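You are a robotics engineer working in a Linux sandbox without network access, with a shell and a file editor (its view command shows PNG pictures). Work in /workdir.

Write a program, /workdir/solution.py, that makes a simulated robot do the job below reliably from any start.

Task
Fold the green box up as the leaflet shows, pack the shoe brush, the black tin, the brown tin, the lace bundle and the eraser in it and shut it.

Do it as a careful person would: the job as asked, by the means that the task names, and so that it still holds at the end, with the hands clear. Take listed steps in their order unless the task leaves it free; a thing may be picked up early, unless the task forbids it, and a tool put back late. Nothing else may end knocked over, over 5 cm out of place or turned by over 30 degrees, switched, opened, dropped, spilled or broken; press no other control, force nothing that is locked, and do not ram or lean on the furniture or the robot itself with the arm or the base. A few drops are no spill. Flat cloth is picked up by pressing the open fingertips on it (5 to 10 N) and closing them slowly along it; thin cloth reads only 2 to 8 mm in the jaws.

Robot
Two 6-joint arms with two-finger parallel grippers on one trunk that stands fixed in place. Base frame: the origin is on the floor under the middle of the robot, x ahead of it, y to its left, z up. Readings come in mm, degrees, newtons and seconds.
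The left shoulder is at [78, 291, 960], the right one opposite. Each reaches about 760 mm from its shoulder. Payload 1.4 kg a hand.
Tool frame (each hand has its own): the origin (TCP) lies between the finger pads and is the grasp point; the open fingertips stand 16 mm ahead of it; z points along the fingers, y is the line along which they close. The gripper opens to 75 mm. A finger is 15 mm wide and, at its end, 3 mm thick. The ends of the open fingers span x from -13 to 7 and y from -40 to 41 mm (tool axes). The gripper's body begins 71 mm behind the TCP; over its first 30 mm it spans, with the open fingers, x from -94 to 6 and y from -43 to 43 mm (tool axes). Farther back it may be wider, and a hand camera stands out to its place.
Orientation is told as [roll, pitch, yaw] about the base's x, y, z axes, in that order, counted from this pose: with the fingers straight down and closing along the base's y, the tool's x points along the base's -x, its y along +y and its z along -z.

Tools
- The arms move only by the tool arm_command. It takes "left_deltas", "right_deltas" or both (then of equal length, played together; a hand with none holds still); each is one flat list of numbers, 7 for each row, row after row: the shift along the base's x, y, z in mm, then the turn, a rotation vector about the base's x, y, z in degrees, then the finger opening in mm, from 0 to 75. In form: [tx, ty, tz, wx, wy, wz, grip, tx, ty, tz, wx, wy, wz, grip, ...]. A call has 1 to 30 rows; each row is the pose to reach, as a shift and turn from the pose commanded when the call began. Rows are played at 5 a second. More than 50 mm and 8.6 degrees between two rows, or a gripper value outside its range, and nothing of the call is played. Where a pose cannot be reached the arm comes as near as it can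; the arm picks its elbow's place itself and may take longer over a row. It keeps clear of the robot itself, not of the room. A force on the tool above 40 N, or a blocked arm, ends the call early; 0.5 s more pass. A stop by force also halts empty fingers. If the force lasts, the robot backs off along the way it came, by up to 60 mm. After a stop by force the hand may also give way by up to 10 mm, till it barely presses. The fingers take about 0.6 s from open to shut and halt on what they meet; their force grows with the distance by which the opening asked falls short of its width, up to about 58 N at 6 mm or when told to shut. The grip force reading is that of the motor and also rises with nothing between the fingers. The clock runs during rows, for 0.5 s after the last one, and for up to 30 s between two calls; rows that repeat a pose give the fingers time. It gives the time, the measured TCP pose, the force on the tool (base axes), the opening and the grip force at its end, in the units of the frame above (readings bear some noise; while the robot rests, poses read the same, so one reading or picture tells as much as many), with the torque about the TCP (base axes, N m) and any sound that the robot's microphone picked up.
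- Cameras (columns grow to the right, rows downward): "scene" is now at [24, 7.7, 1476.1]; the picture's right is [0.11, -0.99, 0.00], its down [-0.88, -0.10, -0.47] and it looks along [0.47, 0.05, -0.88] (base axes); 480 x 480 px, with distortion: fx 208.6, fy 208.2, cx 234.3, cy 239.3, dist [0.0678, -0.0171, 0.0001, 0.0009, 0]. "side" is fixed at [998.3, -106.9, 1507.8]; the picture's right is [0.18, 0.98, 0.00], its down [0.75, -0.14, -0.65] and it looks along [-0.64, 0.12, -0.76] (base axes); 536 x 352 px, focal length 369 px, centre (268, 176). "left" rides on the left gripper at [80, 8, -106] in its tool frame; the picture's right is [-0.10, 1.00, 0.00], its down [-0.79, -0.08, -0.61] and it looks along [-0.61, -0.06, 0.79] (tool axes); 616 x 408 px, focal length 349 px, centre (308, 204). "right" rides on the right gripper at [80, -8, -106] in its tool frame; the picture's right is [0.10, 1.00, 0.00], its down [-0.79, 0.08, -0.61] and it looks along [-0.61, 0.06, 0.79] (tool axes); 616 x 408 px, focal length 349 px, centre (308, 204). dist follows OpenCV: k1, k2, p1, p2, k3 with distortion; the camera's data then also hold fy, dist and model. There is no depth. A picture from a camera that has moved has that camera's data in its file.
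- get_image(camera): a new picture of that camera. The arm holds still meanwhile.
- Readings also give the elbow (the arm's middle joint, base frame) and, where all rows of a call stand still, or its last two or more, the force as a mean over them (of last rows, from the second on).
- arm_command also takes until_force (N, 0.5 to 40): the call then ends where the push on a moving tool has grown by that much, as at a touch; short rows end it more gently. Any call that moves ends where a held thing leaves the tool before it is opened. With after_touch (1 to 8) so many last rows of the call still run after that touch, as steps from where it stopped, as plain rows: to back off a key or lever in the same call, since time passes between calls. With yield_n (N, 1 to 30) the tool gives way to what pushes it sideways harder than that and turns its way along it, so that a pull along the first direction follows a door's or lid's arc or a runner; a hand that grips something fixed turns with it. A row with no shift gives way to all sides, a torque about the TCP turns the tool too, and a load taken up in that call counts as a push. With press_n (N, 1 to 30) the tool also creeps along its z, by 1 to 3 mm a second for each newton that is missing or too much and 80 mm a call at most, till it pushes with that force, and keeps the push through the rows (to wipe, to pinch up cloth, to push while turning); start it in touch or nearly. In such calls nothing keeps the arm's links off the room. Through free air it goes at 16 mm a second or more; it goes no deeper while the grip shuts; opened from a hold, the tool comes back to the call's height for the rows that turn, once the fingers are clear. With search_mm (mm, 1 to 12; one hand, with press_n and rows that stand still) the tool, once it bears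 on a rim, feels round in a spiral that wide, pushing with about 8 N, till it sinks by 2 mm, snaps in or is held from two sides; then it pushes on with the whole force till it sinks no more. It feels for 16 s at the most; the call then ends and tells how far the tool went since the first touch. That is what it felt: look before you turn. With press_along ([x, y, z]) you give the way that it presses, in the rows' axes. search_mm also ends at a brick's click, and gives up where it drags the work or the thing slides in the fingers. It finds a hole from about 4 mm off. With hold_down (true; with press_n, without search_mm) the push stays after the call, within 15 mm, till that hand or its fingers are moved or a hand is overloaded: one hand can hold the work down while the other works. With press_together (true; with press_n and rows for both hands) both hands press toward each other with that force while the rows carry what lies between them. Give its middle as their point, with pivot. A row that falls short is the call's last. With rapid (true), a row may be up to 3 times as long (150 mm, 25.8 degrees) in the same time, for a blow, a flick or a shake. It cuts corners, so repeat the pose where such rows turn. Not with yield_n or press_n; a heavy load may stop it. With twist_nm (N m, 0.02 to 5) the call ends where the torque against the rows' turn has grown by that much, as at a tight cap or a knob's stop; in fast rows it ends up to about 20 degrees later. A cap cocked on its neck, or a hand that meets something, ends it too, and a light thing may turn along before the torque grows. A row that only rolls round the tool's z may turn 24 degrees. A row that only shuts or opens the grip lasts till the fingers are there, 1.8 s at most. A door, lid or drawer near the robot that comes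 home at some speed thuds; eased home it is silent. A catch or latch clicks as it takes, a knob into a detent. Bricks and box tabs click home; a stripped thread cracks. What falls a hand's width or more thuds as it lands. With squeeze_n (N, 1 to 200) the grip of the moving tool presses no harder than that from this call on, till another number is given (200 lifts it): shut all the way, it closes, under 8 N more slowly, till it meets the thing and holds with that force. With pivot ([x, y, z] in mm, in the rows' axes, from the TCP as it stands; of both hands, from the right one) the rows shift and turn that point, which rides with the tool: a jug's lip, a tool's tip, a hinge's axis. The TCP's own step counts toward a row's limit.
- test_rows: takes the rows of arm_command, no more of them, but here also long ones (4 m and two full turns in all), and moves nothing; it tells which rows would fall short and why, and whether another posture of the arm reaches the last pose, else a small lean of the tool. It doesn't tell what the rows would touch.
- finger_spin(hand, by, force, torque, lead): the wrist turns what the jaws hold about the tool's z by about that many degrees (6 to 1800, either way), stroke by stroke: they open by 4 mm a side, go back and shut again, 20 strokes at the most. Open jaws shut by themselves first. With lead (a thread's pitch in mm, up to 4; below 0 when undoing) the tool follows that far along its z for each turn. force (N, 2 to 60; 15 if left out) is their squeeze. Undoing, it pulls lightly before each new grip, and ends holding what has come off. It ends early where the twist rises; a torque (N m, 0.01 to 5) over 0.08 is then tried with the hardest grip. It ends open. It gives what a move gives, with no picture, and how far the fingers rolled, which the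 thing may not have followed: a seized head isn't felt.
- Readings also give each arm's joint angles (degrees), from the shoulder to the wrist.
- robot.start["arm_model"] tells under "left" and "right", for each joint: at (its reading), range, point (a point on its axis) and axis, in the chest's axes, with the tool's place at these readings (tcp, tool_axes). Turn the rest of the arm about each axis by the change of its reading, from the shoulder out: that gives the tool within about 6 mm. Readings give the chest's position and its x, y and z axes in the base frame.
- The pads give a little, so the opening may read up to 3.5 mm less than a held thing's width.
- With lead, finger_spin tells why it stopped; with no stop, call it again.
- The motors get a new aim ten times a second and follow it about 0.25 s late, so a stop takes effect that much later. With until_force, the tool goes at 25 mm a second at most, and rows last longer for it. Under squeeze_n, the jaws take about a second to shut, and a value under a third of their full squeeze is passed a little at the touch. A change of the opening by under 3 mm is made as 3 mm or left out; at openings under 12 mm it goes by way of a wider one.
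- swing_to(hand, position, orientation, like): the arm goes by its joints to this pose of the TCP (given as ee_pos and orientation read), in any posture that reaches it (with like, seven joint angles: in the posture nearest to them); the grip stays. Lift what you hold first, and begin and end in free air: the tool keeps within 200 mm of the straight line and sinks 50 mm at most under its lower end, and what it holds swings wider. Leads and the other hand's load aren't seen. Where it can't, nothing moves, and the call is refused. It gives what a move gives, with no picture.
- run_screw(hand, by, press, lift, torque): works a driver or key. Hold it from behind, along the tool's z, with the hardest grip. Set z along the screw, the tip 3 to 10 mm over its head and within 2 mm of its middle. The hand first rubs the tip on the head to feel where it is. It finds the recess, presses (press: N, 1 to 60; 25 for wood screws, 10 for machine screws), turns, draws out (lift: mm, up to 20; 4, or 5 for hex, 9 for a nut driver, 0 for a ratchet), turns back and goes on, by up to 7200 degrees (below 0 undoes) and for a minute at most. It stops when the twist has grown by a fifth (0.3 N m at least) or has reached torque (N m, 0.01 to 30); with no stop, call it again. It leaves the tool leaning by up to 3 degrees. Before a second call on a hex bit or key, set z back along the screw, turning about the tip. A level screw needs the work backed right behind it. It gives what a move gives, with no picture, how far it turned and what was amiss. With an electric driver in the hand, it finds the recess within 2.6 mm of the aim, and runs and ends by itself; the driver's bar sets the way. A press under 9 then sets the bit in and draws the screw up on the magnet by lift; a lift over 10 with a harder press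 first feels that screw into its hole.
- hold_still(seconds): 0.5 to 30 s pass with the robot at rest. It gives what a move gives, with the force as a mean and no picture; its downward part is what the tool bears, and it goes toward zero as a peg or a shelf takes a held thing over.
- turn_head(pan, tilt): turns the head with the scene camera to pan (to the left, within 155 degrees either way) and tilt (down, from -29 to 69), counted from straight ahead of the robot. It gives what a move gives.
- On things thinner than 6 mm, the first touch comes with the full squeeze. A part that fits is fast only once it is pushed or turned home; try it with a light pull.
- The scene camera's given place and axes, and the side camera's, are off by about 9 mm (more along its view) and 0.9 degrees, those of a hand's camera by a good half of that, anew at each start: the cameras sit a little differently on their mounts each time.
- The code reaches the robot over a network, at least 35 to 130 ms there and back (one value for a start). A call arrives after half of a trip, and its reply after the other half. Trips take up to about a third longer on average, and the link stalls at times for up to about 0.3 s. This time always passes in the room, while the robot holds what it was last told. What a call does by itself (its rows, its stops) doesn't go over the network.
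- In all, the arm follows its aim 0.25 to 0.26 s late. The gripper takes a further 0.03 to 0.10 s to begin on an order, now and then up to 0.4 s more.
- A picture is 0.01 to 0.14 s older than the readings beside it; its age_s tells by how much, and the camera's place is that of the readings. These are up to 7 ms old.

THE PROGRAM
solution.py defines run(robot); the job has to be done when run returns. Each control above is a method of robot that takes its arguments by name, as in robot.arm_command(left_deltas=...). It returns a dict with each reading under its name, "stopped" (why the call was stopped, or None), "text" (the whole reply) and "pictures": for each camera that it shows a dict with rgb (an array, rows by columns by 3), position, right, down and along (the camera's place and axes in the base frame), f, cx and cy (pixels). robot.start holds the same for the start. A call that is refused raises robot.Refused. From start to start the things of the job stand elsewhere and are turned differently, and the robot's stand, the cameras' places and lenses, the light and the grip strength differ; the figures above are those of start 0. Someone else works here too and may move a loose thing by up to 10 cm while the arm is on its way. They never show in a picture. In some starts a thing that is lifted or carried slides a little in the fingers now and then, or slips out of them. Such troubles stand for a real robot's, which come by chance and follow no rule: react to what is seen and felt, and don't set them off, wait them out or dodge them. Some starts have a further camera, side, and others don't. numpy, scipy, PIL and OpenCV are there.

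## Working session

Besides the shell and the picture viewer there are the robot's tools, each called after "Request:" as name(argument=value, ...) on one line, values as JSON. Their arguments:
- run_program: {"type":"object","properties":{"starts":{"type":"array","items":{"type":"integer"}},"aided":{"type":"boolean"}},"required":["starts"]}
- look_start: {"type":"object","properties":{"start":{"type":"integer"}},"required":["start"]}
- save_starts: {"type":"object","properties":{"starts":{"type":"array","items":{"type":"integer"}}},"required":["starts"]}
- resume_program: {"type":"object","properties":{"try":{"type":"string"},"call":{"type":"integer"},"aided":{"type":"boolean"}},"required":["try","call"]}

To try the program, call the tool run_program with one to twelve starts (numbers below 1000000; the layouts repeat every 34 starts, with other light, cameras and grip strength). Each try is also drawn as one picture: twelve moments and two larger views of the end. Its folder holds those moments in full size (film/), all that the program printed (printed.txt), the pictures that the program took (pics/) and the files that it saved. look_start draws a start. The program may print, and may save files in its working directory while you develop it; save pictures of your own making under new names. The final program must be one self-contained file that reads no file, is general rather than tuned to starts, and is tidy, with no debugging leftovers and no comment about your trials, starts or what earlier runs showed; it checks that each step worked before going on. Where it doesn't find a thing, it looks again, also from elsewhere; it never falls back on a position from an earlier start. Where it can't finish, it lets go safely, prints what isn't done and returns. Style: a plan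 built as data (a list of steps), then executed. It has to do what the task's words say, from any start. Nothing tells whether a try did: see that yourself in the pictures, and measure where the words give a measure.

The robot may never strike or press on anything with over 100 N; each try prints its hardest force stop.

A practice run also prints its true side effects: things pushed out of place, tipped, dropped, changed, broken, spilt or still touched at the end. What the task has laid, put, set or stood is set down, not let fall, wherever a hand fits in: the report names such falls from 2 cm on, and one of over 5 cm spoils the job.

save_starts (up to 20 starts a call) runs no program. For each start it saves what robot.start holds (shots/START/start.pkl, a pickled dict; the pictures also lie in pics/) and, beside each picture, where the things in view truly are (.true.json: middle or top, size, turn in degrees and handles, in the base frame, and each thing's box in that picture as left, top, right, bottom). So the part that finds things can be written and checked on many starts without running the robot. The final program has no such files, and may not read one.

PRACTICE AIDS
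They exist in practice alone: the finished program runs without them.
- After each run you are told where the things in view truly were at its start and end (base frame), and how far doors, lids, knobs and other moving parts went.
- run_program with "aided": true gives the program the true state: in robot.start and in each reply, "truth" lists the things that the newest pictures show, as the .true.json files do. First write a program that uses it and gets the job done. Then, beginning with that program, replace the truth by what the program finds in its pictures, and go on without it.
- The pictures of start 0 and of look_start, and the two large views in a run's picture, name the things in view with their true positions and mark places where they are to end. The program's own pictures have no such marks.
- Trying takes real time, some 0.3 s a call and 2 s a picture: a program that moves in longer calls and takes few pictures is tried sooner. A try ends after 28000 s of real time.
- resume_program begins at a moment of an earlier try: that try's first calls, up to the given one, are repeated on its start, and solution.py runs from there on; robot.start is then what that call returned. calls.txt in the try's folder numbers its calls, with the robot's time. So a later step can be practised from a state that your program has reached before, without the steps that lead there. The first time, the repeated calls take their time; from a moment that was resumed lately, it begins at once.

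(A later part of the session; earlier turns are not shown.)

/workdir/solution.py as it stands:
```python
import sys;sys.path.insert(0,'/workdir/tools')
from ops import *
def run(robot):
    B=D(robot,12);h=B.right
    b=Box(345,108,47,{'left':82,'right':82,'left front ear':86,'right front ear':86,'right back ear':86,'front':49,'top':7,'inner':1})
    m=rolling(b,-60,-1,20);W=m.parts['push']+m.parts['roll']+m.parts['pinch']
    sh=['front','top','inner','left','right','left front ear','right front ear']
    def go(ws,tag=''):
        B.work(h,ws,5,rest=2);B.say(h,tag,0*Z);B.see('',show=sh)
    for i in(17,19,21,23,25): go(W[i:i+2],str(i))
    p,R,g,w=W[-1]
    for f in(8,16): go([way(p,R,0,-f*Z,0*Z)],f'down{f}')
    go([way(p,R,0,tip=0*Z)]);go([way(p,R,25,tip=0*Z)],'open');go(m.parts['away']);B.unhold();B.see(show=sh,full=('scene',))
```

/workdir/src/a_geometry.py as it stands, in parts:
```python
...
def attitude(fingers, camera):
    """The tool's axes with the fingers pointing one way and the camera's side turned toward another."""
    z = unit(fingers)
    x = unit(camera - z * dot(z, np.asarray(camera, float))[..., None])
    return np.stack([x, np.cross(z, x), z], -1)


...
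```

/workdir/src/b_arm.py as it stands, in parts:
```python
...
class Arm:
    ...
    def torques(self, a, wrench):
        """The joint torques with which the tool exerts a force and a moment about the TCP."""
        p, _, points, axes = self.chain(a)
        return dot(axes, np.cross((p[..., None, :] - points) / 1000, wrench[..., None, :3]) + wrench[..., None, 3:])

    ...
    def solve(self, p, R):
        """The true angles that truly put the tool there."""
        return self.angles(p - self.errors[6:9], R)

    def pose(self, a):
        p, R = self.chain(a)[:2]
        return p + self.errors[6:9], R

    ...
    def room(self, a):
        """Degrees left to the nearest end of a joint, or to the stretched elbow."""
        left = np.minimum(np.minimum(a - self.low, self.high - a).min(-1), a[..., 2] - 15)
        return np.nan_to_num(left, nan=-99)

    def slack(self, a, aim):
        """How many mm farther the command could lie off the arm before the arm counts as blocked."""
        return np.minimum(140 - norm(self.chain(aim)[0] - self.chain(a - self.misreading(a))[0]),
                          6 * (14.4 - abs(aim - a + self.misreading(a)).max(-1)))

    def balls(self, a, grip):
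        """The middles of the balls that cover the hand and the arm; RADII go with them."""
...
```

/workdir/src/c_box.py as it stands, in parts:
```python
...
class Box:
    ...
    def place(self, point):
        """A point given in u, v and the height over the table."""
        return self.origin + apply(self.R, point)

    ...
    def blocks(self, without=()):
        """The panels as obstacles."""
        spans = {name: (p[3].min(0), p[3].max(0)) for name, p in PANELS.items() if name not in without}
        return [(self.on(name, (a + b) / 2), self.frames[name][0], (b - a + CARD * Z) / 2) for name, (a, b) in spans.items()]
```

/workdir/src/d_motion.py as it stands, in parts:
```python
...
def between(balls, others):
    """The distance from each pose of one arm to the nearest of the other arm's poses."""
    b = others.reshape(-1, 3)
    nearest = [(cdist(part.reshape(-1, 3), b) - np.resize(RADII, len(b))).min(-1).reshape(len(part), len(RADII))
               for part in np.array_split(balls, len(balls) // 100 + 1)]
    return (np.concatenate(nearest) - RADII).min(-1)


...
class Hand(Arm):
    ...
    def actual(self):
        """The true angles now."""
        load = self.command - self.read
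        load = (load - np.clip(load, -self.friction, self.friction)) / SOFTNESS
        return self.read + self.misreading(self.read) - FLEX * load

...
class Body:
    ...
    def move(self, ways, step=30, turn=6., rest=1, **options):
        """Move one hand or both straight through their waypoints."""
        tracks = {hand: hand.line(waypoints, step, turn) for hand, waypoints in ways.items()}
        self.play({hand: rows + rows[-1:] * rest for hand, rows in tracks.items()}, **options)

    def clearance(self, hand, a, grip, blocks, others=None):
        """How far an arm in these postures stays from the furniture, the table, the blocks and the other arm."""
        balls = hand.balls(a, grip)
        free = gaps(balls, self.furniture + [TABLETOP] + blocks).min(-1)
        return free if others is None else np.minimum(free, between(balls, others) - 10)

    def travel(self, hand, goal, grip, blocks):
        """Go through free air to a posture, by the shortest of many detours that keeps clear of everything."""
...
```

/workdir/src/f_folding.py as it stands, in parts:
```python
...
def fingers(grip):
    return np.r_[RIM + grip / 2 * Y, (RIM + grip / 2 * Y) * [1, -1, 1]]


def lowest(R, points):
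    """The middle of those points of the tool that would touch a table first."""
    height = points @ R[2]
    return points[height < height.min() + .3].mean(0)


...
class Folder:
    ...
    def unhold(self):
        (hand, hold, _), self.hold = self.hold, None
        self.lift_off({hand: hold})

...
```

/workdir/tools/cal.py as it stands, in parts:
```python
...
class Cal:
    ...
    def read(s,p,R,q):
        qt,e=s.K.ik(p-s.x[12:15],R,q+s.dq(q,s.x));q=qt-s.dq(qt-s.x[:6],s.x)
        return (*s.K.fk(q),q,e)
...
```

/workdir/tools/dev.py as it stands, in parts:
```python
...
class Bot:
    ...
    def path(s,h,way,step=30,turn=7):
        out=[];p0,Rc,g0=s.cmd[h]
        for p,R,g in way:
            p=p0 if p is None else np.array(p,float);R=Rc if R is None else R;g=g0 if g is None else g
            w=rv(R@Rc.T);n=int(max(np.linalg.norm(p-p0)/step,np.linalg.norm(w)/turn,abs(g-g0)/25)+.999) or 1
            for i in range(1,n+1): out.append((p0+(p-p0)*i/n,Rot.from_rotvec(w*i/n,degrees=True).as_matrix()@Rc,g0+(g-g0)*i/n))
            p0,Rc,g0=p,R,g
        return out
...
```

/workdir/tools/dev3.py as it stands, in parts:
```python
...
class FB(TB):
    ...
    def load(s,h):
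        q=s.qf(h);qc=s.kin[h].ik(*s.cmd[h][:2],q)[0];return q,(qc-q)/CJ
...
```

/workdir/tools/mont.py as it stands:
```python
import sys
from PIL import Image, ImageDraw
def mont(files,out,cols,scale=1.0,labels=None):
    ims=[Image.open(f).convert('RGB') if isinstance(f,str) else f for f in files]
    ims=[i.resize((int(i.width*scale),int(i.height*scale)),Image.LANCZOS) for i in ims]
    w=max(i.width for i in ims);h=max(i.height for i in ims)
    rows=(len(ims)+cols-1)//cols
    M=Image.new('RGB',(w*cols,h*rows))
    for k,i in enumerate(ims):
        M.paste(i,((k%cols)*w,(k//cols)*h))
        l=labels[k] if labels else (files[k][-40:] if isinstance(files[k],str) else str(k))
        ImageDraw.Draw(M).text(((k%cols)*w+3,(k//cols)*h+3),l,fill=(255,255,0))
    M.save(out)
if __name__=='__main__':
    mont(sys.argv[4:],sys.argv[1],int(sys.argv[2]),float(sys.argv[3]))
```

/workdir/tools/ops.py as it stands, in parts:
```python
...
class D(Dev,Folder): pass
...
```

```bash
cd /workdir; cat src/g_strokes.py; cat tools/ops.py; cat tools/dv.py
```

```text
# ---------------------------------------------------------------- the strokes


def family(name):
    """A panel, its parent and all that hangs on it."""
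    names = [name]
    for other, panel in PANELS.items():
        if panel[0] in names:
            names.append(other)
    return names + [PANELS[name][0]]


def settled(angle):
    """The angle to which a crease springs back after it was held at this one."""
    return np.interp(angle, [0, 13, 15.5, 20, 42, 64, 95, 146], [0, .5, 1.4, 4.5, 18.5, 33, 55, 86.4])


def bent(box, name, angle, load, squeeze):
    """The box with a panel pushed to an angle at the far edge; the creases on the way to that edge give a little."""
    give = min(angle - box.folds[name], 20) * load
    give *= .5 + .0045 * squeeze * min(give, 15)
    more = {"front": {"top": 1, "inner": .9}}.get(name, {})
    return box.folded({name: angle, **{other: box.folds[other] + share * give for other, share in more.items()}})


def lifting(box, name, leaf, spot, flip, skew, stages):
    """A finger's pad pushes the edge of a flat panel and lifts it by friction.

    Each stage bends the crease farther, lets it spring back and so leaves the finger more room under the edge.
    """
    out, spot, grip = PANELS[leaf][1], np.array([*spot, -CARD / 2]), 50
    outward = box.R @ out
    R = attitude(-Z * cos(8) - outward * sin(8), flip * np.cross(Z, outward) * cos(skew) - outward * sin(skew))
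    side = np.sign(dot(R[:, 1], outward))
    pad = (RIM + grip / 2 * Y) * [1, side, 1]
    end = np.array([6.5 * (skew > 0), side * grip / 2, 16])
    move = Move(family(name), .4 * skew, (spot[:2], flip, skew))
    move.add("near", box, box.on(leaf, spot) + 9 * outward + 35 * Z, R, grip, tip=end)
    for stage, (top, squeeze) in enumerate(stages):
        edge = box.on(leaf, spot)
        depth = min(edge[2] - TABLE, 12)
        down = -3 * Z * (depth < 12)
        for shift, force in ((9 * outward + 6 * Z, 0 * Z), (8 * outward + 2 * Z, 0 * Z), (7 * outward, down / 3),
                             (7 * outward, down), (0 * Z, down - squeeze * outward)):
            move.add(f"meet {stage}", box, edge - depth * Z + shift, R, grip, force, end)

        def push(part, angle, load):
            now = bent(box, name, angle, load, squeeze)
            axes, p = now.frames[leaf][0], now.on(leaf, spot)
            tip = end - depth * Z
            if axes[2, 2] < 0:
                p, tip = meeting(now, leaf, now.on(leaf, spot - depth * out), R, pad, axes[:, 2])
            force = folding_force(now, name, p, load * resistance(box, name, angle))
            force -= squeeze * np.interp(angle, [25, 65], [1, 0]) * unit(p - crease(now, name)[0] - dot(p - crease(now, name)[0], crease(now, name)[1]) * crease(now, name)[1])
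            move.add(part, now, p, R, grip, force, tip)

        for angle in spread(box.folds[name], top, top / 12 + 3):
            push(f"lift {stage}", angle, 1)
        rest = settled(top)
        for angle in spread(top, rest + 3.5 - 23 * (top > 100), top / 8 + 2)[1:]:
            push(f"ease {stage}", angle, max((angle - rest) / (top - rest), 0) * .8)
        box = box.folded({name: rest})
        p, R, grip, _ = move.ways[-1]
        move.add(f"ease {stage}", move.boxes[-1], p, R, grip, tip=0 * Z)
        move.add(f"ease {stage}", box, p + 10 * outward, R, grip, tip=0 * Z)
    move.add("away", box, p + 15 * outward + 40 * Z, R, grip, tip=0 * Z)
    return move


def pinching(box, name, spot, heading, flip, top, steady=(), lever=0.):
    """The fingers pinch a panel at a spot, pointing along a heading in its plane, and turn it about its crease.

    Meanwhile the other creases stand as in `steady`; `lever` is the share of the moment that comes from a push.
    """
    heading, spot = np.array([cos(heading), sin(heading), 0]), np.array([*spot, 0])
    relative = attitude(heading, flip * np.cross(Z, heading))
    move = Move([name], (150 - top) / 5, (spot[:2], heading[:2], flip, top))

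    def add(part, now, grip, load=0., back=0):
        p, moment = now.on(name, spot - back * heading), load * resistance(box, name, now.folds[name])
        move.add(part, now, p, now.frames[name][0] @ relative, grip, folding_force(now, name, p, lever * moment), 8 * Z,
                 (1 - lever) * moment * crease(now, name)[1])

    add("near", box, 30, back=45)
    add("meet", box, 30)
    add("shut", box, 0)
    for angle in spread(box.folds[name], top, 8):
        add("fold", box.folded({**dict(steady), name: angle}), 0, 1)
    rest = settled(top)
    for angle in spread(top, rest, 10)[1:]:
        add("ease", box.folded({**dict(steady), name: angle}), 0, .8 * (angle - rest) / (top - rest))
    add("open", move.boxes[-1], 20)
    add("away", move.boxes[-1], 20, back=45)
    return move


def ear_moves(box, name):
    """Where the wrist cannot roll all the way, an ear is folded in two strokes."""
    side, out = PANELS[name][:2]
    s, e = PANELS[side][1][0], out[1]
    return [pinching(box, name, (s * 143, e * 132), atan2(e * sin(slant), -s * cos(slant)), flip, top, {side: 86})
            for slant in (0, -15, 15) for flip in (1, -1) for top in (146, 120, 95) if top > box.folds[name] / .595 + 20]


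def rolling(box, u, flip, slant):
    """The back and then the tip of one finger roll the front wall's flap over the ears; both fingers pinch it home."""
    inward, along = box.R @ Y, box.R @ X
    R = attitude(-Z * cos(slant) + along * sin(slant), flip * along)
    side, spot = np.sign(dot(R[:, 1], inward)), np.array([u, -190, -CARD / 2])
    move = Move(family("front") + ["left front ear", "right front ear"], abs(slant) / 10, (u, flip, slant))
    rest = [box.folds[name] for name in ("front", "top", "inner")]
    shapes = np.array([rest, [90, rest[1] + 10, rest[2] + 8], [90, 45, 15], [90, 75, 15], [90, 90, 30], [90, 90, 60], [90, 90, 88]])

    def push(part, stage, load=1, off=0, up=0):
        front, top, inner = (np.interp(stage, range(len(shapes)), column) for column in shapes.T)
        now = box.folded(dict(front=front, top=top, inner=inner))
        normal, spot_now = now.frames["inner"][0][:, 2], now.on("inner", spot)
        grip = 58 if stage < 4 else dot(spot_now - box.origin, inward) + np.interp(stage, [4, 4.5], [99, 93])
        p, tip = meeting(now, "inner", spot_now, R, (RIM + grip / 2 * Y) * [1, side, 1], normal)
        force = load * normal * np.interp(stage, [0, 1, 1.3, 2, 6], [0, 2.7, 5, 7, 7.5])
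        force[:2] *= np.interp(stage, [4, 4.5], [1, 0])
        move.add(part, now, p - off * inward + up * Z, R, grip, force, tip)

    push("near", 0, 0, 12, 40)
    push("push", 0, 0, 12)
    for stage in spread(0, 4, .25):
        push("push", stage)
    for stage in spread(4, 6, .25)[1:]:
        push("roll", stage)
    now = move.boxes[-1]
    for part, grip, height in (("pinch", 0, 17), ("open", 25, 17), ("away", 25, 80)):
        move.add(part, now, box.place((u, -88, height)), R, grip)
    return move
from why import *
class D(Dev,Folder): pass
def fake(B): return B.robot.__class__.__name__=='Fake'
def lift(B,name,moves,spots,n,wait=8):
    h,m=B.begin(moves,spots,18);shift=0
    for k in range(n):
        for part,step in(('meet',8),('lift',5),('ease',8)):
            part+=f' {k}';B.work(h,m.parts[part],step,shift)
            if part=='meet 0': shift=(h.at(0*Z)-m.parts[part][-1][0])*Z;B.say(h,part,m.tips[part]);print()
            if part[0]=='l':
                B.robot.hold_still(seconds=wait if k==n-1 else 1.5);B.say(h,part,m.tips[part])
                if norm(h.at(0*Z)-m.parts[part][-1][0])>22 and k<n-1: B.see();raise Trouble('slip')
            if part[0]!='m': B.see(part,'side',[name,'top','inner'])
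    B.work(h,m.parts['away'],12);B.unhold();B.see('end')
    if fake(B): B.box=m.boxes[-1]
def side(B,name):
    s=PANELS[name][1][0]
    moves=[lifting(B.box,name,name,(s*154.4,v),f,sl,((19,10),(45,7.5),(155,5))) for v in(-70,-35,0,35,70) for f in(1,-1) for sl in(0,12,24)]
    lift(B,name,moves,[(-s*u,v,3) for u in(0,40) for v in(-60,-20,20,60)],3)
def pinch(B,name,moves,sp,press,wait=8):
    h,m=B.begin(moves,sp,press);sh=[name,PANELS[name][0]]
    B.work(h,m.parts['meet'],12);B.work(h,m.parts['shut'],rest=4);B.say(h,'shut',8*Z);B.see('shut',show=sh);W=m.parts['fold']
    B.work(h,W[:8],8);B.say(h,'half',8*Z);B.see('half',show=sh)
    B.work(h,W[8:],8);B.robot.hold_still(seconds=wait);B.say(h,'top',8*Z);B.see('top',show=sh)
    B.work(h,m.parts['ease'],10);B.work(h,m.parts['open'],rest=3);B.work(h,m.parts['away'],12);B.unhold();B.see('end',show=sh)
    if fake(B): B.box=m.boxes[-1]
def earspots(name): return [(u,v,3) for u in(-50,0,50) for v in((0,50,118,190) if 'front' in name else(0,-50,-118,-175))]
def ear(B,name): pinch(B,name,ear_moves(B.box,name),earspots(name),14)
FRONTSPOTS=[(u,v,3) for u in(-60,-20,20,60) for v in(-40,0,40)]
def front_moves(box,stages=((13.5,9.5),(42,4),(88,3))): return [lifting(box,'front','inner',(u,v),f,sl,stages) for u,v in((-85,-203.3),(-25,-203.3),(25,-203.3),(85,-203.3)) for f in(1,-1) for sl in(0,12)]
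def goto(B,make,spots,press,need=15):
    b=B.box;M=make(b);sc=B.choose(M,(b.x,b.y,b.yaw),spots,press)[0]
    if sc<need:
        s2,pl=B.survey(M,spots,press);print('  survey',round(sc),'->',round(s2),pl)
        if s2>sc+3: B.slide(*pl);B.box0=B.box;(fake(B) or B.see('slid',show=[]))
def roll_moves(box): return [rolling(box,u,f,sl) for u in(-60,-30,0,30,60) for f in(1,-1) for sl in(-20,0,20) if -f*u<50]
def sound(B): print([l for l in B.reply['text'].split('\n') if 'sound' in l or 'click' in l])
def roll(B):
    sh=['front','top','inner','left','right','left front ear','right front ear']
    h,m=B.begin(roll_moves(B.box),FRONTSPOTS,18);W=m.parts['push'];V=m.parts['roll']
    for w in(W[:6],W[6:10],W[10:14],W[14:],V[:4],V[4:]):
        B.work(h,w,5);B.say(h,'',0*Z);B.see('',show=sh)
    B.work(h,m.parts['pinch'],5,rest=4);B.say(h,'',0*Z);B.see('pinch',show=sh)
    B.work(h,m.parts['open'],rest=3);B.work(h,m.parts['away'],12);B.unhold();B.see('end',show=sh)
"""development shell: loads src/*, adds truth helpers and resume state"""
import sys,os,glob,pickle
sys.path.insert(0,'/workdir/tools')
for _f in sorted(glob.glob('/workdir/src/*.py')): exec(compile(open(_f).read(),_f,'exec'),globals())
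np.set_printoptions(precision=1,suppress=True,linewidth=200)
TN={'left side':'left','right side':'right','front wall':'front','wall top':'top','inner wall':'inner','back wall':'back','left lid wing':'left wing','right lid wing':'right wing','lid tuck':'tuck','tuck flap':'tuck','tuck':'tuck'}
def oldcal(body,n):
    cal=pickle.load(open(f'/workdir/cal{n}.pkl','rb'))
    for h in body.hands:
        c=cal[h.name];sg=np.sign(dot(h.chain(h.angles(c.K.tcp,c.K.R))[3],c.K.ax))
        h.errors=np.r_[c.x[:6]*sg,c.x[12:15],c.x[6:12],c.x[15:]];h.let_be()
def key(r): return np.r_[r['left_ee_pos'],r['right_ee_pos'],r['time_s']]
class Dev(Body):
    def __init__(s,robot,n=None):
        s.robot=robot;s.reply=robot.start;s.n=0
        if robot.start['time_s']>.01:
            F=glob.glob('/workdir/states/n_*.pkl');e=[abs(np.array(os.path.basename(f)[2:-4].split('_'),float)-key(s.reply)).sum() for f in F]
            s.__dict__.update(pickle.load(open(F[int(np.argmin(e))],'rb')));print('resumed',round(min(e),1))
            for h in s.hands: h.note(robot.start)
        else:
            Body.__init__(s,robot);(n in(0,12)) and oldcal(s,n);s.box=Box(0,0,45);s.truth(robot.start)
            layout(s,n)
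    def save(s):
        d={k:v for k,v in s.__dict__.items() if k not in('robot','reply','n')}
        pickle.dump(d,open('/workdir/states/n_'+'_'.join(f'{x:.1f}' for x in key(s.reply))+'.pkl','wb'))
    def play(s,*a,**k):
        try: Body.play(s,*a,**k)
        finally:
            odd=[l for l in s.reply['text'].split('\n') if not l.startswith(('time_s','left_','right_','chest','head','left joints','right joints'))]
            odd=[l for l in odd if l]
            if odd: print('   !!',odd)
            s.save()
    def truth(s,r):
        t=r['truth'];t=t['things'] if isinstance(t,dict) else t;s.T={x['name']:x for x in t};b=s.box;f={}
        for n,x in s.T.items():
            if n.startswith('green box ') and 'now' in x: f[TN.get(n[10:],n[10:])]=x['now']
        g=s.T.get('green box');s.tilt=g and (g.get('tilt'),g['centre'][2])
        s.box=Box(*g['centre'][:2],g['yaw'] if abs(wrap(g['yaw']-b.yaw))<100 else g['yaw']+180,{**b.folds,**f}) if g else b.folded(f);s.seen=f
    def see(s,tag='',cam='side',show=None,full=()):
        seen={}
        if full:
            for c in full: s.truth(s.robot.get_image(camera=c));seen.update(s.seen)
        r=s.robot.get_image(camera=cam);s.truth(r);s.n+=1;b=s.box;s.seen=dict(sorted({**seen,**s.seen}.items()))
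        pickle.dump(dict(pic=r['pictures'][cam],cam=cam,tag=tag,truth=s.T,hands=s.hands,box=b,furniture=s.furniture),open(f'p{s.n:03d}.pkl','wb'));s.save()
        print(f'#{s.n}',tag,b.x,b.y,b.yaw,s.tilt,' '.join(f"{n if ' ' not in n else ''.join(w[0] for w in n.split())}={v:.1f}" for n,v in s.seen.items() if (n in show if show is not None else abs(v)>.5)))
    def say(s,h,tag='',tip=TIP):
        p,R=h.pose(h.target);a=h.actual();pm,Rm=h.pose(a);A=s.box.R
        t=(h.command-h.read-h.friction*h.heading)/SOFTNESS;Jf=np.array([h.torques(a,np.r_[e,np.cross(Rm@tip/1000,e)]) for e in np.eye(3)]).T;w=np.array([1,1,1,4,4,4.])
        F=np.linalg.lstsq(Jf*w[:,None],t*w,rcond=None)[0]
        print(tag,h.name[0],'at',(pm+Rm@tip-s.box.origin)@A,'err',(pm+Rm@tip-p-R@tip)@A,'rot',rotvec(Rm@R.T)@A,'push',F@A,'g',h.opening,end=' ')
def slab(o,a,b,t=6):
    o,a,b=(np.array(v,float) for v in(o,a,b));e1=unit(a-o);v=b-o-e1*dot(b-o,e1);e2=unit(v)
    return (a+o+v)/2,np.stack([e1,e2,np.cross(e1,e2)],1),np.array([norm(a-o)/2,norm(v)/2,t])
def layout(B,n):
    l=pickle.load(open('/workdir/lay.pkl','rb'))[n];a,e=(np.r_[p,740.] for p in l['leaflet']);t=unit(e-a);nn=np.cross(t,Z)
    bx,by,bw=l['board']
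    B.furniture=[BEAM,slab(a,e,a+nn*135+265*Z,2),(np.array([bx,by,740.]),rot(bw*Z),np.array([92,135,30.])),(e+t*110-nn*0,np.stack([nn,t,Z],1),np.array([65,100,40.]))]
    B.table_edge=nn[:2],a@nn-410
```

Request:
resume_program(try="053_start12", call=242, aided=true)

```text
start 12: the program ran to its end; ended at 550 s after 26 calls; force stops 0; side effects: none; picture: runs/056_start12/film.png
truly, at the start (base frame, mm): green box middle [339.0, 81.0, 741.0], turned 39.0 degrees; shoe brush middle [586.0, -159.0, 760.0], turned -49.0 degrees; green box inside top [338.0, 82.0, 743.0], turned 39.0 degrees; black tin middle [628.0, -63.0, 759.0], turned -49.0 degrees; brown tin middle [687.0, -131.0, 759.0], turned -49.0 degrees; lace bundle middle [484.0, -194.0, 758.0], turned -49.0 degrees; eraser middle [548.0, -268.0, 759.0], turned -49.0 degrees; green box left side middle [239.0, 0.0, 741.0], turned to 0.0 degrees (shut 90.0, open 0.0); green box back wall middle [264.0, 173.0, 741.0], turned to -0.0 degrees (shut 90.0, open 0.0); green box left back ear middle [165.0, 92.0, 741.0], turned to 0.0 degrees (shut 90.0, open 0.0); green box left front ear middle [313.0, -91.0, 741.0], turned to -0.0 degrees (shut 90.0, open 0.0); green box front wall middle [413.0, -11.0, 741.0], turned to -0.0 degrees (shut 90.0, open 0.0); green box right side middle [438.0, 161.0, 741.0], turned to 0.0 degrees (shut 90.0, open 0.0); green box right back ear middle [364.0, 253.0, 741.0], turned to 0.0 degrees (shut 90.0, open 0.0); green box lid middle [193.0, 261.0, 741.0], turned to 0.0 degrees (shut 90.0, open 0.0); green box wall top middle [432.0, -34.0, 741.0], turned to -0.0 degrees (shut 90.0, open 0.0)
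truly, at the end (base frame, mm): green box middle [346.0, 108.0, 741.0], turned 47.0 degrees; shoe brush middle [586.0, -159.0, 760.0], turned -49.0 degrees; green box inside top [345.0, 109.0, 743.0], turned 47.0 degrees; black tin middle [628.0, -63.0, 759.0], turned -49.0 degrees; brown tin middle [687.0, -131.0, 759.0], turned -49.0 degrees; lace bundle middle [484.0, -194.0, 758.0], turned -49.0 degrees; eraser middle [548.0, -268.0, 759.0], turned -49.0 degrees; green box left front ear middle [360.0, -10.0, 772.0], turned to 86.3 degrees (shut 90.0, open 0.0); green box left side middle [274.0, 30.0, 768.0], turned to 81.5 degrees (shut 90.0, open 0.0); green box inner wall middle [419.0, 40.0, 801.0], turned to 71.5 degrees (shut 90.0, open 0.0); green box wall top middle [436.0, 24.0, 788.0], turned to 32.4 degrees (shut 90.0, open 0.0); green box left back ear middle [188.0, 110.0, 768.0], turned to -1.0 degrees (shut 90.0, open 0.0); green box front wall middle [425.0, 35.0, 763.0], turned to 53.4 degrees (shut 90.0, open 0.0); green box back wall middle [259.0, 188.0, 742.0], turned to 0.2 degrees (shut 90.0, open 0.0); green box right back ear middle [331.0, 225.0, 771.0], turned to 86.0 degrees (shut 90.0, open 0.0); green box right front ear middle [463.0, 102.0, 771.0], turned to 86.7 degrees (shut 90.0, open 0.0)
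truly, parts that move: green box left side turns from 90 (shut) to 0 (open) degrees: 0 at the start, 0 to 87.9 on the way, 81.5 at the end; green box back wall turns from 90 (shut) to 0 (open) degrees: -0 at the start, -0 to 0.2 on the way, 0.2 at the end; green box left back ear turns from 90 (shut) to 0 (open) degrees: 0 at the start, -1 to 0 on the way, -1 at the end; green box left front ear turns from 90 (shut) to 0 (open) degrees: -0 at the start, -0 to 91.2 on the way, 86.3 at the end; green box front wall turns from 90 (shut) to 0 (open) degrees: -0 at the start, -0 to 90.5 on the way, 53.4 at the end; green box right side turns from 90 (shut) to 0 (open) degrees: 0 at the start, 0 to 87.9 on the way, 82.9 at the end; green box right back ear turns from 90 (shut) to 0 (open) degrees: 0 at the start, 0 to 86.1 on the way, 86 at the end; green box lid turns from 90 (shut) to 0 (open) degrees: 0 at the start, 0 to 0 on the way, 0 at the end
resumed 0.7
17 r at [-67.8 -77.8  47.4] err [-2.5 -3.6 -1.9] rot [-0.8  0.2 -0.6] push [-0.2 -2.2 -5.1] g 43.5 #1  345.0 108.0 47.0 (0, 741.0) front=88.0 inner=90.4 left=84.9 lfe=89.3 right=84.9 top=46.0
19 r at [-68.  -77.5  39.4] err [-2.7 -1.7 -1.9] rot [-0.4  0.2 -0.2] push [-0.2  0.1 -3.8] g 32.2 #2  345.0 108.0 47.0 (0, 741.0) front=88.6 inner=99.1 left=86.1 lfe=89.4 right=86.1 top=49.9
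21 r at [-67.4 -81.3  35.8] err [-2.2 -1.4  0.3] rot [ 0.   0.1 -0.1] push [ 0.2 -0.  -3.3] g 24.1 #3  345.0 109.0 47.0 (0, 741.0) front=89.4 inner=106.2 left=87.0 lfe=89.9 right=87.0 top=53.3
23 r at [-67.6 -87.2  31.8] err [-1.6 -1.8 -0.2] rot [ 0.1  0.3 -0. ] push [ 0.2  0.1 -1.3] g 14.5 #4  346.0 108.0 47.0 (0, 741.0) front=90.0 inner=117.5 left=87.6 lfe=89.7 right=87.7 top=54.6
25 r at [-67.7 -88.4  31.4] err [-1.5 -1.1 -0.6] rot [-0.2  0.1  0.1] push [0.  0.2 0.2] g 8.1 #5  346.0 108.0 47.0 (0, 741.0) front=90.5 inner=121.8 left=87.8 lfe=90.0 right=87.8 top=57.6
down8 r at [-67.6 -88.7  31.7] err [-1.5 -1.4 -0.4] rot [-0.1  0.   0.2] push [ 0.   0.2 -8. ] g 8.1 #6  346.0 108.0 47.0 (0, 741.0) front=90.5 inner=121.4 left=87.8 lfe=90.0 right=87.8 top=58.0
down16 r at [-67.3 -88.8  32. ] err [-1.1 -1.6  0. ] rot [-0.1  0.   0.2] push [  0.1   0.2 -16.2] g 8.1 #7  346.0 108.0 47.0 (0, 741.0) front=90.5 inner=121.0 left=87.9 lfe=90.0 right=87.9 top=58.4
 r at [-67.7 -88.9  31.6] err [-1.5 -1.6 -0.4] rot [-0.1 -0.   0.1] push [-0.   0.2  0.1] g 8.1 #8  346.0 108.0 47.0 (0, 741.0) front=90.5 inner=120.9 left=87.9 lfe=90.0 right=87.9 top=58.5
open r at [-67.4 -85.7  31.6] err [-1.2  1.6 -0.4] rot [ 1.  -0.1  0.5] push [-0.1 -0.6  0.1] g 25.2 #9  346.0 108.0 47.0 (0, 741.0) front=89.4 inner=112.2 left=87.7 lfe=89.5 right=87.7 top=51.1
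 r at [-66.1 -89.7  95.3] err [ 0.  -2.5  0.3] rot [ 0.1 -0.  -0. ] push [ 0.1  0.2 -0.1] g 24.6 #10  346.0 108.0 47.0 (0, 741.0) front=53.4 inner=71.5 left=81.5 lfe=86.3 rfe=86.7 top=32.4
#11  346.0 108.0 47.0 (0, 741.0) front=53.4 inner=71.5 left=81.5 lfe=86.3 rfe=86.7 top=32.4
```

```bash
cd /workdir; tail -28 runs/056_start12/calls.txt | cut -c1-150; ls runs/056_start12/pics | tail -12; python3 tools/sh.py 056 2 1.6 c130,100,430,300 5 11; cat tools/sh.py; cat tools/fake.py tools/why.py
```

```text
241 523.7 s get_image
242 523.8 s get_image
243 525.4 s arm_command
244 525.5 s get_image
245 527.1 s arm_command
246 528.4 s arm_command
247 528.5 s get_image
248 530.0 s arm_command
249 531.2 s arm_command
250 531.3 s get_image
251 532.9 s arm_command
252 534.1 s arm_command
253 534.2 s get_image
254 535.6 s arm_command
255 535.8 s get_image
256 537.4 s arm_command
257 537.5 s get_image
258 539.1 s arm_command
259 539.2 s get_image
260 541.5 s arm_command
261 541.6 s get_image
262 543.0 s arm_command
263 543.1 s get_image
264 546.8 s arm_command
265 546.9 s get_image
266 549.6 s arm_command
267 549.7 s get_image
268 549.9 s get_image
311_side.json
311_side.png
313_side.json
313_side.png
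315_side.json
315_side.png
317_side.json
317_side.png
319_scene.json
319_scene.png
320_side.json
320_side.png
import sys,pickle,glob;sys.path.insert(0,'/workdir/tools')
from mont import *
run=sorted(glob.glob('/workdir/runs/%s*'%sys.argv[1]))[0];cols=int(sys.argv[2]);sc=float(sys.argv[3]);L=[];T=[]
crop=None
for a in sys.argv[4:]:
    if a[0]=='c': crop=tuple(map(int,a[1:].split(','))) if a[1:] else None;continue
    r=pickle.load(open(run+'/p%03d.pkl'%int(a),'rb'));im=Image.fromarray(r['pic']['rgb'])
    if r['cam'] in('left','right'): im=im.rotate(180)
    im=im.point(lambda v:int(255*(v/255)**0.8))
    L.append(im.crop(crop) if crop else im);T.append(a+' '+str(r['tag']))
mont(L,'/workdir/v/a.png',cols,sc,T)
"""dry run of solution.py against an ideal robot: python3 tools/fake.py START"""
import sys,pickle,json,glob,os,time,numpy as np
from scipy.spatial.transform import Rotation as Rot
class Fake:
    class Refused(Exception): pass
    def __init__(s,n):
        s.start=pickle.load(open(f'/workdir/shots/{n}/start.pkl','rb'));T={}
        for f in glob.glob(f'/workdir/shots/{n}/pics/*.true.json'):
            t=json.load(open(f));t=t['things'] if isinstance(t,dict) else t;T.update({x['name']:x for x in t})
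        s.start['truth']=list(T.values());s.st=dict(s.start,text='',stopped=None);s.rows=0
    def arm_command(s,**k):
        s.st=dict(s.st)
        for h in('left','right'):
            if h+'_deltas' in k:
                d=np.array(k[h+'_deltas']).reshape(-1,7);assert len(d)<=30;s.rows+=len(d)
                assert np.linalg.norm(np.diff(np.r_[[[0,0,0]],d[:,:3]],axis=0),axis=1).max()<50
                s.st[h+'_ee_pos']=list(s.st[h+'_ee_pos']+d[-1,:3]);s.st[h+'_grip_width']=d[-1,6]
                s.st[h+'_orientation']=list((Rot.from_rotvec(d[-1,3:6],degrees=True)*Rot.from_euler('xyz',s.st[h+'_orientation'],degrees=True)).as_euler('xyz',degrees=True))
        s.st['time_s']=-1.;return s.st
    def get_image(s,camera): return dict(pictures={camera:s.start['pictures'][camera]},truth=s.start['truth'])
    def hold_still(s,seconds): return s.st
if __name__=='__main__':
    os.makedirs('/tmp/f',exist_ok=True);os.chdir('/tmp/f');g={'__name__':'sol'};exec(open('/workdir/solution.py').read(),g);g['Dev'].save=lambda s:0
    r=Fake(int(sys.argv[1]));t=time.time();g['run'](r);print('rows',r.rows,'cpu',time.time()-t)
from dv import *
def explain(B,moves,place,spots=None,press=0,n=4,hands=None):
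    pl=np.array([place],float);rows=[]
    for m in moves:
        for h in hands or B.hands:
            p,R,g,w=m.elsewhere(pl);a=h.solve(p,R)[0];w=w[0]
            if h.room(a).min()<-130: continue
            aim=h.aim(a,h.torques(a,w));bl=h.balls(a,g);ba=h.balls(aim,g)
            c=dict(room=3*h.room(a).min(),raim=3*h.room(aim).min(),slack=3*h.slack(a,aim).min()+8,beam=gaps(bl,[BEAM]).min()-5,baim=gaps(ba,[BEAM]).min()+5,furn=gaps(bl,B.furniture[1:]).min()-5,fit=m.fit)
            rows.append((min(c.values())-m.cost,h,m,c,bl,ba,p[0],w,a))
    for sc,h,m,c,bl,ba,p,w,a in sorted(rows,key=lambda r:-r[0])[:n]:
        J=np.minimum(a-h.low,h.high-a).min(0).argmin()+1
        print(h.name[0],m.note,round(sc),' '.join(f'{k}={v:.0f}' for k,v in c.items() if v<30),f'J{J}',end=' ')
        if spots is not None and sc>-10:
            f=w[:,:3]*[1,1,0];bx=[Box(*place,b.folds) for b in m.keys[4]]
            room,balls,spot,turn=B.holds(B.other(h),spots,-press*Z-.7*f[norm(f).argmax()],bx[::2])
            if not len(room): print('no holds');continue
            tw=75-100*abs(np.cross((p-bx[0].place(spot)[:,None])/1000,f)[...,2]+w[:,5]).max(1)
            d=[between(balls[:,k],t)-10 for k,t in enumerate((bl,ba,ba))];al=np.min([room,tw,*d],0);i=al.argmax()
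            print('holds',len(room),spot[i][:2],'room',round(room[i]),'twist',round(tw[i]),'apart',[round(x[i]) for x in d],end='')
        print()
```

View /workdir/v/a.png

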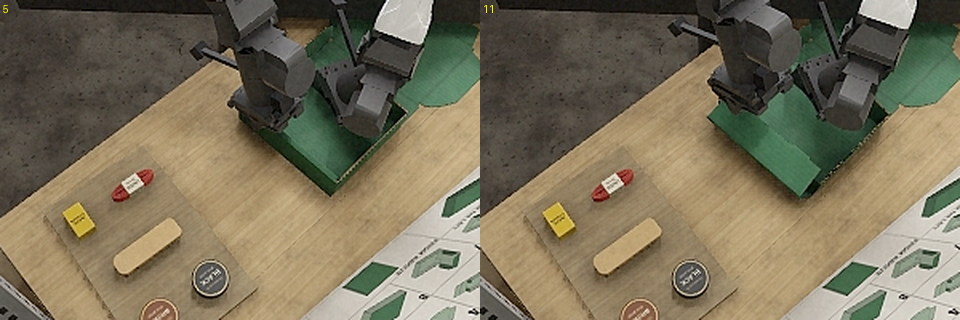

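```bash
cd /workdir; cat > solution.py <<'EOF'
import sys;sys.path.insert(0,'/workdir/tools')
from ops import *
def run(robot):
    B=D(robot,12);h=B.right;o=B.left;b=B.box
    sh=['front','top','inner','left','right','left front ear','right front ear']
    B.unhold()
    others=h.balls(h.actual(),10.)[None];C=[]
    for u in(20,40,60,80):
        for lean in(-30,-20,-10,0,10,20,30):
            for f in(1,-1):
                for tw in(-40,-20,0,20,40):
                    R=b.R@attitude(-Z*cos(lean)+X*sin(lean),f*Y*cos(tw)+X*sin(tw))
                    tip=lowest(R,fingers(0));w=way(b.place((u,-87,58)),R,0,-25*Z,tip);a=o.solve(*w[:2])
                    if o.room(a)<3: continue
                    aim=o.aim(a,o.torques(a,w[3]))
                    sc=min(3*o.room(aim),3*o.slack(a,aim),B.clearance(o,a[None],0.,[],others)[0],between(o.balls(aim,0.)[None],others)[0]-10,30)-abs(tw)/5-abs(lean)/10
                    C.append((sc,u,lean,f,tw,R,tip))
    sc,u,lean,f,tw,R,tip=max(C,key=lambda c:c[0]);print(sc,u,lean,f,tw)
    P=b.place((u,-87,58))
    B.travel(o,o.solve(*way(P+25*Z,R,0,tip=tip)[:2]),0,b.blocks())
    p,Rh=h.pose(h.target);B.move({h:[(p,Rh,12,np.zeros(6))]},rest=3);B.say(h,'',0*Z);B.see('loose',show=sh)
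    B.move({o:[way(P+2*Z,R,0,tip=tip)]},step=6)
    for F in(4,10,16,22,28):
        B.move({o:[way(P-2*Z,R,0,-F*Z,tip)]},step=3,rest=3);B.say(o,F,tip);B.see('',show=sh)
    B.move({o:[way(P,R,0,tip=tip),way(P+30*Z,R,0,tip=tip)]},step=6);B.see('off',show=sh)
    B.move({h:[(p,Rh,30,np.zeros(6))]},rest=3);B.move({h:[(p+70*Z,Rh,30,np.zeros(6))]},step=12);B.see('end',show=sh)
EOF
python3 -c "import ast;ast.parse(open('/workdir/solution.py').read())"
```

```text
(no output)
```

Request:
resume_program(try="056_start12", call=255, aided=true)

```text
start 12: the program ran to its end; ended at 565 s after 20 calls; force stops 0; side effects: kit box front is still touched; kit box inner is still touched; kit box left dust is still touched; picture: runs/057_start12/film.png
truly, at the start (base frame, mm): green box middle [339.0, 81.0, 741.0], turned 39.0 degrees; shoe brush middle [586.0, -159.0, 760.0], turned -49.0 degrees; green box inside top [338.0, 82.0, 743.0], turned 39.0 degrees; black tin middle [628.0, -63.0, 759.0], turned -49.0 degrees; brown tin middle [687.0, -131.0, 759.0], turned -49.0 degrees; lace bundle middle [484.0, -194.0, 758.0], turned -49.0 degrees; eraser middle [548.0, -268.0, 759.0], turned -49.0 degrees; green box left side middle [239.0, 0.0, 741.0], turned to 0.0 degrees (shut 90.0, open 0.0); green box back wall middle [264.0, 173.0, 741.0], turned to -0.0 degrees (shut 90.0, open 0.0); green box left back ear middle [165.0, 92.0, 741.0], turned to 0.0 degrees (shut 90.0, open 0.0); green box left front ear middle [313.0, -91.0, 741.0], turned to -0.0 degrees (shut 90.0, open 0.0); green box front wall middle [413.0, -11.0, 741.0], turned to -0.0 degrees (shut 90.0, open 0.0); green box right side middle [438.0, 161.0, 741.0], turned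 to 0.0 degrees (shut 90.0, open 0.0); green box right back ear middle [364.0, 253.0, 741.0], turned to 0.0 degrees (shut 90.0, open 0.0); green box lid middle [193.0, 261.0, 741.0], turned to 0.0 degrees (shut 90.0, open 0.0); green box wall top middle [432.0, -34.0, 741.0], turned to -0.0 degrees (shut 90.0, open 0.0)
truly, at the end (base frame, mm): green box middle [349.0, 95.0, 779.0], turned 47.0 degrees; shoe brush middle [586.0, -159.0, 760.0], turned -49.0 degrees; green box inside top [347.0, 96.0, 780.0], turned 47.0 degrees; black tin middle [628.0, -63.0, 759.0], turned -49.0 degrees; brown tin middle [687.0, -131.0, 759.0], turned -49.0 degrees; lace bundle middle [484.0, -194.0, 758.0], turned -49.0 degrees; eraser middle [548.0, -268.0, 759.0], turned -49.0 degrees; green box left front ear middle [366.0, -12.0, 827.0], turned to 89.4 degrees (shut 90.0, open 0.0); green box inner wall middle [406.0, 52.0, 820.0], turned to 97.0 degrees (shut 90.0, open 0.0); green box front wall middle [419.0, 37.0, 812.0], turned to 87.7 degrees (shut 90.0, open 0.0); green box wall top middle [420.0, 44.0, 840.0], turned to 51.1 degrees (shut 90.0, open 0.0); green box left side middle [281.0, 27.0, 825.0], turned to 87.6 degrees (shut 90.0, open 0.0); green box right side middle [420.0, 173.0, 785.0], turned to 87.6 degrees (shut 90.0, open 0.0); green box right back ear middle [334.0, 213.0, 785.0], turned to 85.9 degrees (shut 90.0, open 0.0); green box left back ear middle [195.0, 106.0, 816.0], turned to -1.0 degrees (shut 90.0, open 0.0); green box back wall middle [262.0, 175.0, 771.0], turned to 1.8 degrees (shut 90.0, open 0.0)
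truly, parts that move: green box left side turns from 90 (shut) to 0 (open) degrees: 0 at the start, 0 to 88.3 on the way, 87.6 at the end; green box back wall turns from 90 (shut) to 0 (open) degrees: -0 at the start, -0.1 to 1.8 on the way, 1.8 at the end; green box left back ear turns from 90 (shut) to 0 (open) degrees: 0 at the start, -1 to 0 on the way, -1 at the end; green box left front ear turns from 90 (shut) to 0 (open) degrees: -0 at the start, -0 to 91.2 on the way, 89.4 at the end; green box front wall turns from 90 (shut) to 0 (open) degrees: -0 at the start, -0 to 90.5 on the way, 87.7 at the end; green box right side turns from 90 (shut) to 0 (open) degrees: 0 at the start, 0 to 88.3 on the way, 87.6 at the end; green box right back ear turns from 90 (shut) to 0 (open) degrees: 0 at the start, 0 to 86.1 on the way, 85.9 at the end; green box lid turns from 90 (shut) to 0 (open) degrees: 0 at the start, 0 to 0 on the way, 0 at the end
resumed 1.3
29.0 80 -10 1 0
 r at [-67.5 -88.5  31.7] err [-1.4 -1.2 -0.3] rot [ 0.  -0.   0.1] push [-0.   0.1  0. ] g 11.3 #1 loose 346.0 107.0 47.0 (0, 741.0) front=90.4 inner=120.7 left=87.7 lfe=89.9 right=87.7 top=55.2
4 l at [ 85.3 -86.2  57.9] err [4.6 0.1 1.9] rot [-2.  -1.  -0.5] push [-0.9  1.  -3.7] g 0.0 #2  346.0 107.0 47.0 (0, 741.0) front=90.4 inner=119.5 left=87.8 lfe=89.9 right=87.8 top=57.1
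10 l at [ 85.6 -86.1  57. ] err [4.9 0.3 1. ] rot [-2.1 -1.1 -0.5] push [-0.9  0.8 -9.4] g 0.0 #3  346.0 107.0 47.0 (0, 741.0) front=90.3 inner=118.2 left=87.9 lfe=89.9 right=87.9 top=58.8
16 l at [ 85.8 -86.   55.9] err [ 5.   0.3 -0.1] rot [-2.  -1.1 -0.6] push [ -0.8   0.6 -15.2] g 0.0 #4  346.0 107.0 47.0 (0, 742.0) front=90.2 inner=112.4 left=88.1 lfe=89.8 right=88.1 top=65.2
22 l at [ 85.7 -86.   54.8] err [ 5.   0.3 -1.2] rot [-1.9 -1.2 -0.6] push [ -0.7   0.5 -20.9] g 0.0 #5  346.0 107.0 47.0 (0, 742.0) front=90.0 inner=108.5 left=88.3 lfe=89.6 right=88.3 top=69.4
28 l at [ 85.3 -84.4  52.6] err [ 4.6  2.  -3.4] rot [-1.6 -1.  -0.6] push [ -0.6   0.4 -26.3] g 0.0 #6  346.0 107.0 47.0 (0, 742.0) front=89.9 inner=108.4 left=88.3 lfe=89.6 right=88.3 top=69.6
#7 off 346.0 107.0 47.0 (0, 741.0) front=89.9 inner=110.0 left=88.2 lfe=89.6 right=88.2 top=67.7
#8 end 349.0 95.0 47.0 (12, 779.0) front=87.7 inner=97.0 left=87.6 lfe=89.4 right=87.6 top=51.1
```

```bash
cd /workdir; python3 tools/sh.py 057 2 2.6 c250,110,440,250 1 5 6 7; cat runs/057_start12/calls.txt | tail -21 | tr '\n' ';'; python3 - <<'EOF'
import pickle,sys
sys.path.insert(0,'tools')
from ops import *
import __main__
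for n in (1,4,5,6,7):
    r=pickle.load(open(f'runs/057_start12/p{n:03d}.pkl','rb'))
    print(n,{k:{a:b for a,b in v.items() if a in('centre','size','now','tilt')} for k,v in r['truth'].items() if k in('green box inner wall','green box wall top','green box front wall','green box')})
EOF
```

```text
255 535.8 s get_image;256 538.4 s arm_command;257 544.8 s arm_command;258 546.6 s arm_command;259 546.7 s get_image;260 548.3 s arm_command;261 549.9 s arm_command;262 550.1 s get_image;263 551.7 s arm_command;264 551.8 s get_image;265 553.5 s arm_command;266 553.6 s get_image;267 555.2 s arm_command;268 555.3 s get_image;269 556.9 s arm_command;270 557.0 s get_image;271 561.1 s arm_command;272 561.2 s get_image;273 562.8 s arm_command;274 564.9 s arm_command;275 565.0 s get_image;1 {'green box': {'centre': [346.0, 107.0, 741.0], 'size': [203.0, 183.0, 3.0], 'tilt': 0}, 'green box inner wall': {'centre': [408.0, 51.0, 772.0], 'now': 120.7}, 'green box front wall': {'centre': [413.0, 45.0, 768.0], 'now': 90.4}, 'green box wall top': {'centre': [411.0, 48.0, 797.0], 'now': 55.2}}
4 {'green box': {'centre': [346.0, 107.0, 742.0], 'size': [203.0, 183.0, 3.0], 'tilt': 0}, 'green box inner wall': {'centre': [408.0, 50.0, 771.0], 'now': 112.4}, 'green box front wall': {'centre': [413.0, 45.0, 768.0], 'now': 90.2}, 'green box wall top': {'centre': [411.0, 48.0, 796.0], 'now': 65.2}}
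5 {'green box': {'centre': [346.0, 107.0, 742.0], 'size': [203.0, 183.0, 3.0], 'tilt': 0}, 'green box inner wall': {'centre': [408.0, 50.0, 771.0], 'now': 108.5}, 'green box front wall': {'centre': [413.0, 45.0, 768.0], 'now': 90.0}, 'green box wall top': {'centre': [411.0, 48.0, 796.0], 'now': 69.4}}
6 {'green box': {'centre': [346.0, 107.0, 742.0], 'size': [203.0, 183.0, 3.0], 'tilt': 0}, 'green box inner wall': {'centre': [408.0, 50.0, 771.0], 'now': 108.4}, 'green box front wall': {'centre': [413.0, 45.0, 768.0], 'now': 89.9}, 'green box wall top': {'centre': [411.0, 48.0, 796.0], 'now': 69.6}}
7 {'green box': {'centre': [346.0, 107.0, 741.0], 'size': [203.0, 183.0, 3.0], 'tilt': 0}, 'green box inner wall': {'centre': [408.0, 50.0, 771.0], 'now': 110.0}, 'green box front wall': {'centre': [413.0, 45.0, 768.0], 'now': 89.9}, 'green box wall top': {'centre': [411.0, 47.0, 796.0], 'now': 67.7}}
```

View /workdir/v/a.png

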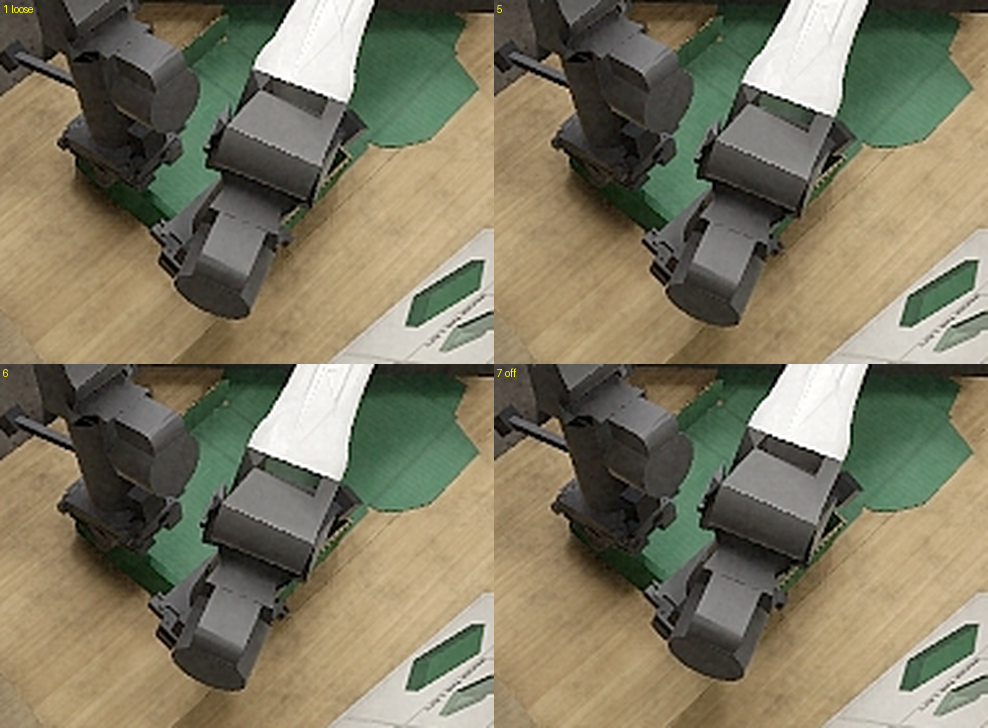

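```bash
cd /workdir; cat > solution.py <<'EOF'
import sys;sys.path.insert(0,'/workdir/tools')
from ops import *
def run(robot):
    B=D(robot,12);h=B.right;o=B.left;b=B.box
    sh=['front','top','inner','left','right','left front ear','right front ear']
    p,Rh=h.pose(h.target);po,R=o.pose(o.target);tip=lowest(R,fingers(0));P=po+R@tip
    for sq in(6,12):
        h.grip=0
        B.move({h:[(p,Rh,0,np.zeros(6))]},rest=8,squeeze_n=sq);B.say(h,sq,0*Z);B.see('',show=sh);B.say(o,'',tip);print()
    B.move({o:[way(P,R,0,-28*Z,tip)]},step=3,rest=3);B.say(o,28,tip);B.see('',show=sh)
    B.move({h:[(p,Rh,20,np.zeros(6))]},rest=3,squeeze_n=200);B.see('open',show=sh)
    B.move({o:[way(P,R,0,tip=tip),way(P+30*Z,R,0,tip=tip)]},step=6);B.see('off',show=sh)
EOF
python3 -c "import ast;ast.parse(open('/workdir/solution.py').read())"
```

```text
(no output)
```

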